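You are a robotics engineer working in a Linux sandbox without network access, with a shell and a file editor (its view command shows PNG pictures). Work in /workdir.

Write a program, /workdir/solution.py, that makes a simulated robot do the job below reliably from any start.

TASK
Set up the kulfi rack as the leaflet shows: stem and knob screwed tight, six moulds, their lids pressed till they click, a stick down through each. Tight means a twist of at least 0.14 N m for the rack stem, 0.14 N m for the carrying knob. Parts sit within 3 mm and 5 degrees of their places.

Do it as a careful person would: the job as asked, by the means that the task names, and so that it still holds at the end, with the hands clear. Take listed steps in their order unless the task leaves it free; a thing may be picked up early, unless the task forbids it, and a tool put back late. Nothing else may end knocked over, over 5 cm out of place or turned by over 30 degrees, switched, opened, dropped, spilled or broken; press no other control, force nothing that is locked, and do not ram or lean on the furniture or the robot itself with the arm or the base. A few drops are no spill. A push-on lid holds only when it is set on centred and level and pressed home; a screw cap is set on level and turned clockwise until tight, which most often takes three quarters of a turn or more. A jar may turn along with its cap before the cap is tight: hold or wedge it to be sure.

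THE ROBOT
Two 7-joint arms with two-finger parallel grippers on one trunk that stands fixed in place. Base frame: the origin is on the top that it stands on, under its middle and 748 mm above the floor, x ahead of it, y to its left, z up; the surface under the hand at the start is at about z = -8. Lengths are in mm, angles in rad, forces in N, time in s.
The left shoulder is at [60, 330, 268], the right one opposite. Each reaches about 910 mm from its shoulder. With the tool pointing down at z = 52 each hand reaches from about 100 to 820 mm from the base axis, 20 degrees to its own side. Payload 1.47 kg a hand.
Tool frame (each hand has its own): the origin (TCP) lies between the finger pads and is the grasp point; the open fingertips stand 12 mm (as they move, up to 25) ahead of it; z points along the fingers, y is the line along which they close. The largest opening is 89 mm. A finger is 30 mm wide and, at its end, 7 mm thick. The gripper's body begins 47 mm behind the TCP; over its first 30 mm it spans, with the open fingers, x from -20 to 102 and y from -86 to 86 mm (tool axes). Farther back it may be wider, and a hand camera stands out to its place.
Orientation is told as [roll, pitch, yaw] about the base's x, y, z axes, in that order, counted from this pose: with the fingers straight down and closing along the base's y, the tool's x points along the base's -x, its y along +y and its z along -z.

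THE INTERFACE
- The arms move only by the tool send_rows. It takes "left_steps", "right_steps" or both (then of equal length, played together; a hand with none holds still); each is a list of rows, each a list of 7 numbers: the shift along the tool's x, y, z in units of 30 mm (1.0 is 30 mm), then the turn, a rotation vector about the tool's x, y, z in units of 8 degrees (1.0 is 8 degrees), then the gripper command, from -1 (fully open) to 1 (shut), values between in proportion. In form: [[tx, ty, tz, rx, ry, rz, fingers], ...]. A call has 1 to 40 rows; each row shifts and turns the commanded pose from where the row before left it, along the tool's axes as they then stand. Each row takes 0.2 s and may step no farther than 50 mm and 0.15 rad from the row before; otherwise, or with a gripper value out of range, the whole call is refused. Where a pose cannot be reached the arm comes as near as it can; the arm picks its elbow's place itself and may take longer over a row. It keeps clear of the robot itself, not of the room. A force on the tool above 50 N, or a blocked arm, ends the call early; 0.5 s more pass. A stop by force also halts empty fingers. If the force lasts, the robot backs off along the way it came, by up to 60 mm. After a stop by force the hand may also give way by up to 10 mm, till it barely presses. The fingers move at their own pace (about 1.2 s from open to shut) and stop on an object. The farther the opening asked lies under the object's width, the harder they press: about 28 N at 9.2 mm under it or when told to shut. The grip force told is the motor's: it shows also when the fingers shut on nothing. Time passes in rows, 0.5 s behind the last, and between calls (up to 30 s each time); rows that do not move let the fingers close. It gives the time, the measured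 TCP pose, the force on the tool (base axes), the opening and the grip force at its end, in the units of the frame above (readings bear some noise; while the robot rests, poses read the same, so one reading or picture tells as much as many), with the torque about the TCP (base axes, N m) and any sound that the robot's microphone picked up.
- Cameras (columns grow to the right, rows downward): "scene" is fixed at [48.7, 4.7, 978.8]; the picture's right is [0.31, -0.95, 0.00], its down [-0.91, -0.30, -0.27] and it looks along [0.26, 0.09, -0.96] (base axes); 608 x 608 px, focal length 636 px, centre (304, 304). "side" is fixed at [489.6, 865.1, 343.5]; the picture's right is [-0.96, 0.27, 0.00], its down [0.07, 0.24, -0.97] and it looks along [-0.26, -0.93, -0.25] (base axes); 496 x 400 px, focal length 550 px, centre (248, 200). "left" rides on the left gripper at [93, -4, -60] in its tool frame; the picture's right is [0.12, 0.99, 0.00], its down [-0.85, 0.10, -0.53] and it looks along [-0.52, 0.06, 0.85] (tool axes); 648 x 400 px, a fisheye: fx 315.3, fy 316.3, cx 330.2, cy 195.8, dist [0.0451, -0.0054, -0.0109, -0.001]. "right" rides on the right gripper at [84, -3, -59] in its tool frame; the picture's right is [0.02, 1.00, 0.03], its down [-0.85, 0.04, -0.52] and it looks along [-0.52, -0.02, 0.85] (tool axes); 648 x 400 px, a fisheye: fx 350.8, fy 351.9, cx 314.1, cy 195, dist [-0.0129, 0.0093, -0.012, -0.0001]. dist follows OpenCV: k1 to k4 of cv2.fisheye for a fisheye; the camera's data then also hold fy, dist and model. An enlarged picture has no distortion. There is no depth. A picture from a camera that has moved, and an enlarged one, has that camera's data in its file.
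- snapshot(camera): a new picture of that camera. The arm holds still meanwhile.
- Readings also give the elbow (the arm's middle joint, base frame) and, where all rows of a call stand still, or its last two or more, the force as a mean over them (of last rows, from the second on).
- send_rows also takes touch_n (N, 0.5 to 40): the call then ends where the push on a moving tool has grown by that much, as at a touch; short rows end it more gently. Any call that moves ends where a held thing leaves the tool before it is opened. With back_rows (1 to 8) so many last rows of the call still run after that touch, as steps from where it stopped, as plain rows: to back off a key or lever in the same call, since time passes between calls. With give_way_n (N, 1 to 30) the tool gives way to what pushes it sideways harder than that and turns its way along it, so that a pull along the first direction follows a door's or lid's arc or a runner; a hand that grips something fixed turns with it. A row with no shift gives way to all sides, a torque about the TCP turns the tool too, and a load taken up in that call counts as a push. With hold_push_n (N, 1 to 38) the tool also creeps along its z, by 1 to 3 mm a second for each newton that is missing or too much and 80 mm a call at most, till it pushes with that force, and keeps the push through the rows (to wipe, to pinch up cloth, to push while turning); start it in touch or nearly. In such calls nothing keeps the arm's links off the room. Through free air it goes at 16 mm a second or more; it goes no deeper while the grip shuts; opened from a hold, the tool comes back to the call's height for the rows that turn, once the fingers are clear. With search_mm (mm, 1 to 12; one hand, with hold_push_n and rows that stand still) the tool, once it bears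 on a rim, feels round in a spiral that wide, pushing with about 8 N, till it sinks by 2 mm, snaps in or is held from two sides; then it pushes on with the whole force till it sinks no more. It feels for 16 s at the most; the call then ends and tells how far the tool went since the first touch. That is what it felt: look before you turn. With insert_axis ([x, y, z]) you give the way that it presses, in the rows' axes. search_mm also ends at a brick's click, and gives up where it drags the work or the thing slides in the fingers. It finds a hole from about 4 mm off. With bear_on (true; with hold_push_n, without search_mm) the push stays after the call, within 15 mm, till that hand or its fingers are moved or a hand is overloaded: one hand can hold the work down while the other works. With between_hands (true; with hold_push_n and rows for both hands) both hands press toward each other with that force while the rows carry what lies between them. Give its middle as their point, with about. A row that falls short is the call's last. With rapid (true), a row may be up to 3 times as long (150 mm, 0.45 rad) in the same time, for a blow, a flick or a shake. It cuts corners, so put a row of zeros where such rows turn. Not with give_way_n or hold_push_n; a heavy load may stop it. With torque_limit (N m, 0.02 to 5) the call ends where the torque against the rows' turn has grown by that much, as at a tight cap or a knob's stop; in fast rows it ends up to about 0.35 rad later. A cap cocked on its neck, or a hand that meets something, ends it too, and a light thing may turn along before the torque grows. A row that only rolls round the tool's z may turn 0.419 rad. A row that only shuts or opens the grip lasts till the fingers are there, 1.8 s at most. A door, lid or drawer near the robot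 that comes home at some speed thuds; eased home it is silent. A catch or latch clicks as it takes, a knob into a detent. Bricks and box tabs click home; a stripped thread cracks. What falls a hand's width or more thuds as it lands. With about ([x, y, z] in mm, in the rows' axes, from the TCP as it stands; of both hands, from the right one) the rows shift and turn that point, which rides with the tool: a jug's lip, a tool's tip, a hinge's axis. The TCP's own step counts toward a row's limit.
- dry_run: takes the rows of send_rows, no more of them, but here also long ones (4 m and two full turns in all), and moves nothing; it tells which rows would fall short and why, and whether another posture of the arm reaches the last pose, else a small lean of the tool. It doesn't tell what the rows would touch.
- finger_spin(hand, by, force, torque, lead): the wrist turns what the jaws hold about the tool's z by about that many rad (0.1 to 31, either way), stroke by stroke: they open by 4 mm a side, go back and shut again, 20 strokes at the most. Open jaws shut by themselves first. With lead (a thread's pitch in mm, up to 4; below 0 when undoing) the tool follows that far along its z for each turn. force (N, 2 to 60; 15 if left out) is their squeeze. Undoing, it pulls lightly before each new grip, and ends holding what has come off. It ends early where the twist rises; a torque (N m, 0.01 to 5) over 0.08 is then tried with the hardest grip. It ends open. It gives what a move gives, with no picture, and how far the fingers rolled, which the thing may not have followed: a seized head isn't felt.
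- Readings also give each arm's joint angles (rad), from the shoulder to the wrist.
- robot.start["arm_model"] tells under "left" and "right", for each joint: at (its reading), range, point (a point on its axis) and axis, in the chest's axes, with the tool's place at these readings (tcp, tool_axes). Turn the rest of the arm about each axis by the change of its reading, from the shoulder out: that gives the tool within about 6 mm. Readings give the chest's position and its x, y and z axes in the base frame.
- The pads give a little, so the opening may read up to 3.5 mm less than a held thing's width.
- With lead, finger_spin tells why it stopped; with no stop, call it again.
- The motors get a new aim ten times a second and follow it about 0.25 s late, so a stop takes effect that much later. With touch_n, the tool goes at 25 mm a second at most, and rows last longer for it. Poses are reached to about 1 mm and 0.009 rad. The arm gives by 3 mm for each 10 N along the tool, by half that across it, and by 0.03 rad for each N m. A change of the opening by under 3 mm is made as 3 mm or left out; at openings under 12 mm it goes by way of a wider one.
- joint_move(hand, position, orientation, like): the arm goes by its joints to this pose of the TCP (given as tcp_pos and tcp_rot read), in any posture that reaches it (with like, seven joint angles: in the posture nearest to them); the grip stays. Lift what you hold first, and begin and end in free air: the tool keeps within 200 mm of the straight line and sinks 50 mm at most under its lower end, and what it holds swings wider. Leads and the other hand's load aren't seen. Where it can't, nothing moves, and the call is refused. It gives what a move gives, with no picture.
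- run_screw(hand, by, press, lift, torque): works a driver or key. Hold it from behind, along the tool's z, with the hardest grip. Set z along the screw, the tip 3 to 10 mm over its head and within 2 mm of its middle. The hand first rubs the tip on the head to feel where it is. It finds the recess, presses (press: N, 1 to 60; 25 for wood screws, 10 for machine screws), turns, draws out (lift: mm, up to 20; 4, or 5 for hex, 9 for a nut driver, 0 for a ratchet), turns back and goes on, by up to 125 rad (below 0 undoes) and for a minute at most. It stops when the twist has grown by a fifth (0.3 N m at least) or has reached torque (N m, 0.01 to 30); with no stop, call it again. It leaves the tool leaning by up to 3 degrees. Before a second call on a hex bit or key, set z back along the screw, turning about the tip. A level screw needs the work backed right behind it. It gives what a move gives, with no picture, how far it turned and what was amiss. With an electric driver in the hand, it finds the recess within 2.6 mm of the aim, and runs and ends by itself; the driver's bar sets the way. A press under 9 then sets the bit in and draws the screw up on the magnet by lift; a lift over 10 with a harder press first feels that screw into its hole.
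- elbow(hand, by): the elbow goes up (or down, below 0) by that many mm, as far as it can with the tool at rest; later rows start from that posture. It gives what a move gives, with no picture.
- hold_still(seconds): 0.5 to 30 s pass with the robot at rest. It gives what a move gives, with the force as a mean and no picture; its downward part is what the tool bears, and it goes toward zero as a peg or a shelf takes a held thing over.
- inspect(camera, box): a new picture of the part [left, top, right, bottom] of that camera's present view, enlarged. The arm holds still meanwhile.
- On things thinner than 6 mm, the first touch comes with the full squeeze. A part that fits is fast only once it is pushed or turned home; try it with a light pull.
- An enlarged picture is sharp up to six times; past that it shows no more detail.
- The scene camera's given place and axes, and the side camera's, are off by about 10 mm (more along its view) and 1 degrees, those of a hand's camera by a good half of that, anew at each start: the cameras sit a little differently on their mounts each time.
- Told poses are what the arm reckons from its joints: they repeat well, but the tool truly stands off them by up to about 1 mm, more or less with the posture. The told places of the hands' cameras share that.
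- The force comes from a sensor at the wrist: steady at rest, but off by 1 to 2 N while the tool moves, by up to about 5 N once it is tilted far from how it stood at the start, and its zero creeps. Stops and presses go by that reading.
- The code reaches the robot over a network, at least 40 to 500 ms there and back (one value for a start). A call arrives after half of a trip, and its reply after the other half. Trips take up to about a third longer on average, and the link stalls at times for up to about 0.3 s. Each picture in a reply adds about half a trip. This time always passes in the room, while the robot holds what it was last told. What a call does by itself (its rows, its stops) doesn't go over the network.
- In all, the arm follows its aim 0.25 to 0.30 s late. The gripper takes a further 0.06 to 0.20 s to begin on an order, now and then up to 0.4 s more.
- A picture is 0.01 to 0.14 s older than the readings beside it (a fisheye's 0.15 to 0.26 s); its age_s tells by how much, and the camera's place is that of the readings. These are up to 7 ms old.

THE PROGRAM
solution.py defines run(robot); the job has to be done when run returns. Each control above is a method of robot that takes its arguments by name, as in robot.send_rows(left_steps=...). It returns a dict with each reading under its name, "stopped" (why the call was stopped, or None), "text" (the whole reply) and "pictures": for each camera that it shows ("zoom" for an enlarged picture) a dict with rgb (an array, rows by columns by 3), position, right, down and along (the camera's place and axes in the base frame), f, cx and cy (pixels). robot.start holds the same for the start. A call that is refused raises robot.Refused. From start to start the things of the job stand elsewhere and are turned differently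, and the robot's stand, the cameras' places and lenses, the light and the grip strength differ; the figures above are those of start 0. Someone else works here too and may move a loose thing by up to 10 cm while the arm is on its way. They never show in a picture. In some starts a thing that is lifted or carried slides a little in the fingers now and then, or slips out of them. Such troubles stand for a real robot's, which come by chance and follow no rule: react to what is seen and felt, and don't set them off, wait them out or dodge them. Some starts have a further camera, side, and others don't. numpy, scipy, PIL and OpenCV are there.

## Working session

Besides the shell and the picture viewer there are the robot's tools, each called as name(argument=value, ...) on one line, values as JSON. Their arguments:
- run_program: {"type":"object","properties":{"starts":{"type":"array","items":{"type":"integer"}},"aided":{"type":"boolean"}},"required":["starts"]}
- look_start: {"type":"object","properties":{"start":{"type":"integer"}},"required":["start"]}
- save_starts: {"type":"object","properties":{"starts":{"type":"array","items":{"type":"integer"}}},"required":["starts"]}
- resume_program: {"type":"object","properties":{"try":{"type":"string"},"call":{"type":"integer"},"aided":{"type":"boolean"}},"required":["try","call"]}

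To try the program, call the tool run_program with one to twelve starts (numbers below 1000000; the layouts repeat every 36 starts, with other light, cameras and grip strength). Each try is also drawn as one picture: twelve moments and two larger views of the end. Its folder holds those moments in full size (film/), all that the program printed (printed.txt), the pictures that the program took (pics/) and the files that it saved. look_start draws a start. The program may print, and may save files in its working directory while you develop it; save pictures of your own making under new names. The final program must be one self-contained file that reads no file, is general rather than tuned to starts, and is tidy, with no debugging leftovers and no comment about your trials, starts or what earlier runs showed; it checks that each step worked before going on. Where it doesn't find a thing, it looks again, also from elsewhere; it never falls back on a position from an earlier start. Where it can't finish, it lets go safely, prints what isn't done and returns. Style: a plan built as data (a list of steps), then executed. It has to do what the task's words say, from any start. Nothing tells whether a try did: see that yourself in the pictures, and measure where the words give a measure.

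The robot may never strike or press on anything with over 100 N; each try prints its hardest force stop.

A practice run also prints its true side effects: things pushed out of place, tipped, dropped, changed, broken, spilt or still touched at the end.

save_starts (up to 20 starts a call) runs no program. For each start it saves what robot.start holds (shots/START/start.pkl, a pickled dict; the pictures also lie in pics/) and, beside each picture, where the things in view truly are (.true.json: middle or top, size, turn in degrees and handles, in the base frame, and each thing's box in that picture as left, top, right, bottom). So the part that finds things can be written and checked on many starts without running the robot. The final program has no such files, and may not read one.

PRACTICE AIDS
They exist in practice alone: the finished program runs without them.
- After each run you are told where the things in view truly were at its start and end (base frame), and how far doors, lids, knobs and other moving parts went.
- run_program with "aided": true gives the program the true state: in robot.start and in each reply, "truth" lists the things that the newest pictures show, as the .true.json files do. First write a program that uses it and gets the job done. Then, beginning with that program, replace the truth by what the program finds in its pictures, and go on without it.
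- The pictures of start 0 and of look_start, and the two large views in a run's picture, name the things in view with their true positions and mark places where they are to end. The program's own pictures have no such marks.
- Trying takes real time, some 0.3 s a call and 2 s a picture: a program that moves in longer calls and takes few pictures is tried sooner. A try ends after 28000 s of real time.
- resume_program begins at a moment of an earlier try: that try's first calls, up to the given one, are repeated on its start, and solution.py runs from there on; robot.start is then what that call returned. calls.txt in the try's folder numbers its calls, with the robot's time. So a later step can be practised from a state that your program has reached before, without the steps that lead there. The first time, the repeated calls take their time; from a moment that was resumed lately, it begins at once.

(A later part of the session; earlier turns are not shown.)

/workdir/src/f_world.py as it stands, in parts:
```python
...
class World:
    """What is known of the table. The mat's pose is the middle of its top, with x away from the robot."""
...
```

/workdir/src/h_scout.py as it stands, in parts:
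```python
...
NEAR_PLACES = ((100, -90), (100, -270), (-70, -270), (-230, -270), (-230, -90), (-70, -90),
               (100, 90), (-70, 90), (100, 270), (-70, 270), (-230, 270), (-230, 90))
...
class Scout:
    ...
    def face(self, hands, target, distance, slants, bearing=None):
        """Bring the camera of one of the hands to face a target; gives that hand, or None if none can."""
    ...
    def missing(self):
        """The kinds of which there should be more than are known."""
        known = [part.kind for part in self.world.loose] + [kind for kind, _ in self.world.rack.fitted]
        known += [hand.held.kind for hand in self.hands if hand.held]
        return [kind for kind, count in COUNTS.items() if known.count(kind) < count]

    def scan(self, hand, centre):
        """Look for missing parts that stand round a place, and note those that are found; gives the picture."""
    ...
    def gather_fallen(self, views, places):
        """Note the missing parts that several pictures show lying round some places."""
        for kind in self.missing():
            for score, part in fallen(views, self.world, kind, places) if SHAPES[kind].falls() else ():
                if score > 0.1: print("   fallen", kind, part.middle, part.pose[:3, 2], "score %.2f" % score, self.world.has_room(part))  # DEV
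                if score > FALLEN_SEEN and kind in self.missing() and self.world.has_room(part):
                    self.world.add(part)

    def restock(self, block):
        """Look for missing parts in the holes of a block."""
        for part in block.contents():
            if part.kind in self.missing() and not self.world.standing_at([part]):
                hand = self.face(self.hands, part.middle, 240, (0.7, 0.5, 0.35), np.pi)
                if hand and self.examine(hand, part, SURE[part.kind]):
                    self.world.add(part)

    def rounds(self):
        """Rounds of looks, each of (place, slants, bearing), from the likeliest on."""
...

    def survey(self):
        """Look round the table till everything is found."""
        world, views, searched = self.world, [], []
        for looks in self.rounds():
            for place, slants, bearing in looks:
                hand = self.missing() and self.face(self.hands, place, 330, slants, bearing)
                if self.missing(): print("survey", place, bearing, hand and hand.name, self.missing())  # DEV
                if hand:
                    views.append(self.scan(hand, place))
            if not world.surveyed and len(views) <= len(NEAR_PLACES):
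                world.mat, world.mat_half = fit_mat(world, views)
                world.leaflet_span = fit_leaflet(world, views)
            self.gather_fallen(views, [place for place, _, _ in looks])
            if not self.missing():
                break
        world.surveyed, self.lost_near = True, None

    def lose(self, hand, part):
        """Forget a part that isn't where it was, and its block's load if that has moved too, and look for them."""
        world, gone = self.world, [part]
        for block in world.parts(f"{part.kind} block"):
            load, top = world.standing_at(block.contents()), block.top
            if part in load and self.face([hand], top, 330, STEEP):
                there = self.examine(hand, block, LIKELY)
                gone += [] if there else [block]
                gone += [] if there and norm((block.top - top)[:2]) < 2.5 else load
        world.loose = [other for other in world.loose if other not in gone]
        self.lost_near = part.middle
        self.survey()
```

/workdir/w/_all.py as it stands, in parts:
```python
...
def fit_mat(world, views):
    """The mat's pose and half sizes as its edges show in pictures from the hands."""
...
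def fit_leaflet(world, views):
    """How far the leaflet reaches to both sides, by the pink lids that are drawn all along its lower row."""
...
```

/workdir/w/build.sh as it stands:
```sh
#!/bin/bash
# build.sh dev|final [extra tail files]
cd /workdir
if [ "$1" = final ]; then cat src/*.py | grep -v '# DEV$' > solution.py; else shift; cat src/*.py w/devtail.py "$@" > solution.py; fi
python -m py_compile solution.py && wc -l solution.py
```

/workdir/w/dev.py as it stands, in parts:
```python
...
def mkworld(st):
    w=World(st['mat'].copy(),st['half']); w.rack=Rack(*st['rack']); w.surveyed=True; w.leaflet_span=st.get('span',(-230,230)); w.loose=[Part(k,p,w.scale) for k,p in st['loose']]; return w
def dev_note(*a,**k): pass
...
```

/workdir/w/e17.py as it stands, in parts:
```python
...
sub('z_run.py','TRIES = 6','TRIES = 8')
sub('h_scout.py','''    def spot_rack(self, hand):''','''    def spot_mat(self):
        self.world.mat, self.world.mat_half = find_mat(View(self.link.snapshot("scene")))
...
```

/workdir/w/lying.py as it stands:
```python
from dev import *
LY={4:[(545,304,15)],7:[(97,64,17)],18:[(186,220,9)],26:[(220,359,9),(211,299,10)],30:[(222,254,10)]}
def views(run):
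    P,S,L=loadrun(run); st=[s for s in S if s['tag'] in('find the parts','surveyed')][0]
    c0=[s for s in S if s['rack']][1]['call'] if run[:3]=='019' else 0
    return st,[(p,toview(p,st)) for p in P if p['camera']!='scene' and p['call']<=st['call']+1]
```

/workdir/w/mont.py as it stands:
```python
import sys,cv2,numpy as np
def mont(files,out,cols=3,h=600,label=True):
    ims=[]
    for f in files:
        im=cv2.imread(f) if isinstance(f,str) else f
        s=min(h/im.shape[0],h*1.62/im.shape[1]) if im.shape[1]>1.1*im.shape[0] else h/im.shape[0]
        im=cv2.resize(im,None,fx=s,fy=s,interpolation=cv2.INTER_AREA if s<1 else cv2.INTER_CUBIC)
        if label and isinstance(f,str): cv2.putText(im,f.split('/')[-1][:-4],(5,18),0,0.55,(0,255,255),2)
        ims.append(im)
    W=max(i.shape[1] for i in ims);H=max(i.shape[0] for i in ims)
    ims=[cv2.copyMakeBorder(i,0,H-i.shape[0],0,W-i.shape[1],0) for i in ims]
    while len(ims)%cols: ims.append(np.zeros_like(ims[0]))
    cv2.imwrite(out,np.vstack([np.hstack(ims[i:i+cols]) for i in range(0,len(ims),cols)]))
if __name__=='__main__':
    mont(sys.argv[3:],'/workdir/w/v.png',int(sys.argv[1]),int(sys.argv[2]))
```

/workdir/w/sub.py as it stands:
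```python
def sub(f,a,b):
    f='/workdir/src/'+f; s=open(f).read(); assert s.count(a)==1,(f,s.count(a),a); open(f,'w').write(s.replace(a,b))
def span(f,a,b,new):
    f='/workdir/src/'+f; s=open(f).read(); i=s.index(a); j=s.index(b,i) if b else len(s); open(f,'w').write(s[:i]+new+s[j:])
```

```bash
cd /workdir/w; cat > e18.py <<'E'
from sub import *
span('h_scout.py','    def survey(self):','    def lose(self','''    def survey(self):
        """Look round the table till everything is found."""
        world, views, searched = self.world, [], []
        for looks in self.rounds():
            for place, slants, bearing in looks:
                hand = self.missing() and self.face(self.hands, place, 330, slants, bearing)
                if self.missing(): print("survey", place, bearing, hand and hand.name, self.missing())  # DEV
                if hand:
                    views.append(self.scan(hand, place))
            if world.surveyed:
                for block in [part for part in world.loose if part not in searched]:
                    self.restock(block)
                    searched.append(block)
            elif len(views) <= len(NEAR_PLACES):
                world.mat, world.mat_half = fit_mat(world, views)
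                world.leaflet_span = fit_leaflet(world, views)
            self.gather_fallen(views, [place for place, _, _ in looks])
            if not self.missing():
                break
        world.surveyed, self.lost_near = True, None

''')
E
python e18.py; ./build.sh dev; cat dry.py; cat fake.py | head -80
```

```text
2235 solution.py
"""the whole plan on a kinematic stand-in, with true places"""
from tw import *
import dev
YAW={4:[5],7:[195],18:[175],26:[180,170],30:[170]}
from lying import LY
def dry(i):
    t0=time.time(); w,p,hands=truth_world(i); link=hands[0].link
    for c,y in zip(LY.get(i,[]),YAW.get(i,[])):
        c=np.array(c,float); w.add(Part('mould',shift((*c[:2],w.mat[2,3]-8))@turn(EZ*np.radians(y))@SHAPES['mould'].rest(1.485,w.scale),w.scale))
    w.leaflet_span=(-230,215 if i==4 else 230)
    for g in sorted(g for g in glob.glob('/workdir/runs/*/log.pkl') if int(g.split('start')[1].split('/')[0])%36==i)[::-1]:
        try: st=[s for s in pickle.load(open(g,'rb'))[1] if s['tag'] in('find the parts','surveyed')][0]
        except Exception: continue
        w.mat,w.mat_half=st['mat'],st['half']; w.leaflet_span=st.get('span',w.leaflet_span); w.rack=Rack(*st['rack'])
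        P=[Part(k,q,w.scale) for k,q in st['loose']]; w.loose=[q for q in w.loose if q.lying or (q.kind[:5]=='stick' and not any(r.kind=='stick' for r in P))]+[q for q in P if q.tilt<1]; break
    for h in hands: p.choose_parking(h)
    job=Job.__new__(Job); job.hands,job.world,job.pilot=hands,w,p; sc=job.scout=Scout(link,p); job.handler=Handler(sc); ft=job.fitter=Fitter(job.handler)
    sc.examine=lambda *a:True; sc.track_rack=lambda *a:True; sc.missing=lambda:[]; sc.survey=lambda:None
    ft.sight=lambda hand,seat:w.rack.member(hand.held.kind,seat); ft.wind=lambda st:out.append('roll%.1f'%np.ptp(ft.roll_range(st.hand))); ft.clicked=set(range(6))
    Hand.spans=lambda s,p:True
    def put_down(st): st.hand.move(st.pose); w.add(replace(st.hand.load.moved(shift(-3*EZ)),taken_at=0)); out.append('down%.1f'%st.hand.load.tilt); job.handler.release(st)
    job.handler.put_down=put_down; out=['park%.1f'%h.parked[0] for h in hands]
    def pr(*a,**k):
        if a[0] in('  pick','  aside'): out.append(('ASIDE' if a[0]=='  aside' else '')+a[1][0]+a[3][5:8])
        elif not a[0].startswith(' '): out.append('['+' '.join(map(str,a))+']')
    dev.print=pr
    for step in job.plan()[5:]:
        if len(step)>2 and step[1]==ft.set_on and not w.parts(step[2]): w.rack.fitted.append((step[2],(step+(None,))[3])); out.append('-'); continue
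        try: step[1](*step[2:])
        except Trouble as e: out.append('FAIL %s: %s'%(step[0],e)); break
    print(i,' '.join(out),'cpu %.0f'%(time.time()-t0),flush=True)
for i in map(int,sys.argv[1:]): dry(i)
from dev import *
import time
class Fake:
    """kinematic stand-in"""
    class Refused(Exception): pass
    def __init__(s,i):
        s.start=start(i); s.r={k:v for k,v in s.start.items() if k not in('pictures','arm_model')}; s.arms={h:Arm(s.start,h) for h in HANDS}; s.calls=[]; s.t=0
    def put(s,h,q):
        T=s.arms[h].tool(q); s.r[h+'_joint angles']=list(q); s.r[h+'_tcp_pos']=T[:3,3]; s.r[h+'_tcp_rot']=Rotation.from_matrix(T[:3,:3]@TOOL_ZERO).as_euler('xyz')
    def out(s): s.r['clock']=s.t; return dict(s.r,stopped=None,text='',pictures={})
    def joint_move(s,hand,position,orientation,like):
        d=np.abs(np.array(like)-s.r[hand+'_joint angles']).max(); s.t+=0.9+d/1.2; s.calls.append(('jm',hand,round(d,1))); s.put(hand,np.array(like)); return s.out()
    def hold_still(s,seconds): s.t+=seconds; return s.out()
    def send_rows(s,**k):
        for h in HANDS:
            if h+'_steps' in k:
                q=np.array(s.r[h+'_joint angles']); T=s.arms[h].tool(q)
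                for row in k[h+'_steps']:
                    T=T@nudge(np.array(row[:6])*np.repeat([30,np.radians(8)],3)); q=s.arms[h].solve(T[None],q[None],5)[0][0]; s.t+=0.2
                    if s.arms[h].leeway(q)<0: print('LIMIT',h,q)
                s.put(h,q); s.r[h+'_width']=(1-row[6])*44.5; s.t+=0.6; s.calls.append(('rows',h,len(k[h+'_steps'])))
        return s.out()
```

```bash
cd /workdir/w; sed -i 's/job.plan()\[5:\]/job.plan()[6:]/; s/sc.survey=lambda:None/sc.survey=lambda:None; ft.is_down=lambda *a:True/' dry.py
grep -n "World(" *.py | grep -v "^e[0-9]\|^_all\|^t[0-9]"; 
python - <<'E'
import re
s=open('dev.py').read(); s=s.replace("w=World(st['mat'].copy(),st['half']);","w=World(); w.mat,w.mat_half=st['mat'].copy(),st['half'];"); open('dev.py','w').write(s)
E
cat tw.py
```

```text
dev.py:36:    w=World(st['mat'].copy(),st['half']); w.rack=Rack(*st['rack']); w.surveyed=True; w.leaflet_span=st.get('span',(-230,230)); w.loose=[Part(k,p,w.scale) for k,p in st['loose']]; return w
t.py:3:    t=time.time(); r=Fake(i); link=Link(r); hands=[Hand(link,n) for n in HANDS]; world=World(*find_mat(View(r.start['pictures']['scene']))); pilot=Pilot(hands,world); sc=Scout(link,pilot)
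tw.py:5:    w=World(*find_mat(scene)); T=truth(i)
from fake import *
def truth_world(i):
    robot=Fake(i); link=Link(robot); hands=[Hand(link,n) for n in HANDS]
    scene=View(robot.start['pictures']['scene'])
    w=World(*find_mat(scene)); T=truth(i)
    r=[t for t in T if t['name']=='mould rack'][0]; s=r['size'][0]/180
    stem=[t for t in T if t['name']=='rack stem']; sticks=[t for t in T if t['name']=='bamboo stick']
    z=(stem+sticks)[0]['foot_top_z'][0]-4*s
    rough=find_rack(scene,np.array(r['centre']),40)
    w.rack=Rack(shift((*r['centre'][:2],z))@turn(EZ*np.radians(r['yaw'])),s)
    if rough is not None:
        d=w.rack.pose[:3,3]-rough.pose[:3,3]
        if norm(d[:2])<50: w.mat=shift(d)@w.mat
    w.mat[2,3]=z; w.surveyed=True
    if stem: w.add(Part('stem block',shift((*stem[0]['centre'][:2],z))@frame(w.mat[:3,:3]),s))
    if len(sticks)==6:
        P=np.array(sorted([t['centre'] for t in sticks],key=lambda c:c[1])); d=P[-1]-P[0]
        w.add(Part('stick block',shift((*P.mean(0)[:2],z))@turn(EZ*(np.arctan2(d[1],d[0])-np.pi/2)),s))
    else:
        for t in sticks: w.add(Part('stick',shift((*t['centre'][:2],z+4*s)),s))
    for k in ('mould','lid','knob'):
        for t in T:
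            if t['name']==NAMES[k] and t['tilt']<30: w.add(Part(k,shift((*t['centre'][:2],t['centre'][2]-SHAPES[k].height*s/2)),s))
    p=Pilot(hands,w)
    for h in hands: p.choose_parking(h)
    return w,p,hands
FD=frame(np.diag([1.,-1,-1]))
def grasp(part,lean,dx=0):
    sh=part.shape
    return shift(EZ*sh.grip_height*part.scale)@turn(EY*lean)@FD@shift((dx,0,-(fingertip(sh.grip_width*part.scale)-sh.grip_depth)))
def approach(p,hand,part,grip,rise,spare):
    wd=part.shape.grip_width*part.scale
    return p.station(hand,part.pose@SPINS@grip,rise,hand.balls(wd,wd+spare),p.world.things(part))
```

```bash
cd /workdir/w; sed -i 's/w=World(\*find_mat(scene)); T=truth(i)/w=World(); w.mat,w.mat_half=find_mat(scene); T=truth(i)/' tw.py
export OMP_NUM_THREADS=1; (timeout 560 python dry.py 5 6 8 9 10 13 16 27 > d1.txt 2>&1 &) ; timeout 560 python dry.py 17 19 20 22 24 25 28 12 > d2.txt 2>&1; sleep 5; cat d1.txt d2.txt | cut -c1-330
```

```text
5 park1.8 park1.8 - roll5.5 r0.1 roll5.5 r0.2 r0.2 r0.2 r0.2 r0.2 r0.2 r0.1 - - - - - - - - - - - cpu 17
6 park1.8 park1.8 - roll5.5 r0.0 roll5.5 r0.2 r0.2 r0.2 r0.2 r0.2 l0.2 l0.2 - - - - - - - - - - - cpu 14
8 park1.8 park1.8 - roll5.5 r0.0 roll5.5 r0.2 r0.2 r0.2 r0.2 r0.2 l0.2 l0.1 - - - - - - - - - - - cpu 14
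9 park1.8 park1.8 - roll5.5 l0.2 roll5.5 l0.2 l0.2 l0.2 l0.2 l0.2 r0.2 r0.2 - - - - - - - - - - - cpu 14
10 park1.8 park1.8 - roll5.6 r0.2 roll5.5 r0.2 r0.2 r0.2 r0.2 l0.2 l0.2 r0.2 - - - - - - - - - - - cpu 13
13 park1.8 park1.8 - roll5.5 l0.2 roll5.5 l0.2 l0.2 l0.2 r0.2 r0.2 r0.2 r0.1 - - - - - - - - - - - cpu 15
16 park1.8 park1.8 - roll5.5 r0.1 roll5.5 r0.2 r0.2 r0.2 r0.2 r0.2 r0.4 l0.1 - - - - - - - - - - - cpu 18
27 park1.8 park1.8 l0.2 roll5.5 l0.2 roll5.5 l0.2 r0.2 r0.2 r0.2 l0.2 r0.4 r0.2 r0.2 r0.2 r0.2 r0.2 l0.2 l0.2 l0.1 l0.1 l0.1 l0.1 l0.1 cpu 47
17 park1.8 park1.8 - roll5.5 r0.2 roll5.6 l0.2 l0.2 l0.2 l0.2 l0.2 l0.2 l0.1 - - - - - - - - - - - cpu 15
19 park1.8 park1.8 - roll5.5 l0.0 roll5.6 l0.2 l0.2 l0.2 l0.2 l0.2 l0.2 l0.2 - - - - - - - - - - - cpu 16
20 park1.8 park1.8 - roll5.5 l0.2 roll5.5 l0.2 l0.2 l0.2 l0.2 l0.2 l0.2 l0.2 - - - - - - - - - - - cpu 15
22 park1.8 park1.8 - roll5.5 r0.2 roll5.5 r0.2 r0.2 r0.2 r0.2 r0.2 l0.2 l0.2 - - - - - - - - - - - cpu 14
24 park1.8 park1.8 - roll5.5 r0.1 roll5.5 r0.2 r0.2 r0.2 r0.2 r0.2 l0.2 l0.2 - - - - - - - - - - - cpu 14
25 park1.8 park1.8 - roll5.5 l0.1 roll5.5 l0.2 l0.2 l0.2 l0.2 r0.2 r0.2 r0.1 - - - - - - - - - - - cpu 15
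28 park1.8 park1.8 - roll5.5 r0.1 roll5.5 r0.2 r0.2 r0.2 r0.2 r0.2 l0.2 l0.2 - - - - - - - - - - - cpu 14
12 park1.8 park1.8 r0.2 roll5.5 r0.2 roll5.5 r0.2 l0.2 l0.2 l0.1 l0.2 l0.2 l0.0 r0.1 ASIDEl0.5 down0.0 l0.1 ASIDEr0.2 down0.0 l0.0 r0.1 ASIDEr1.0 down0.0 r0.1 r0.1 r0.2 r0.2 r0.2 r0.2 r0.2 cpu 74
```

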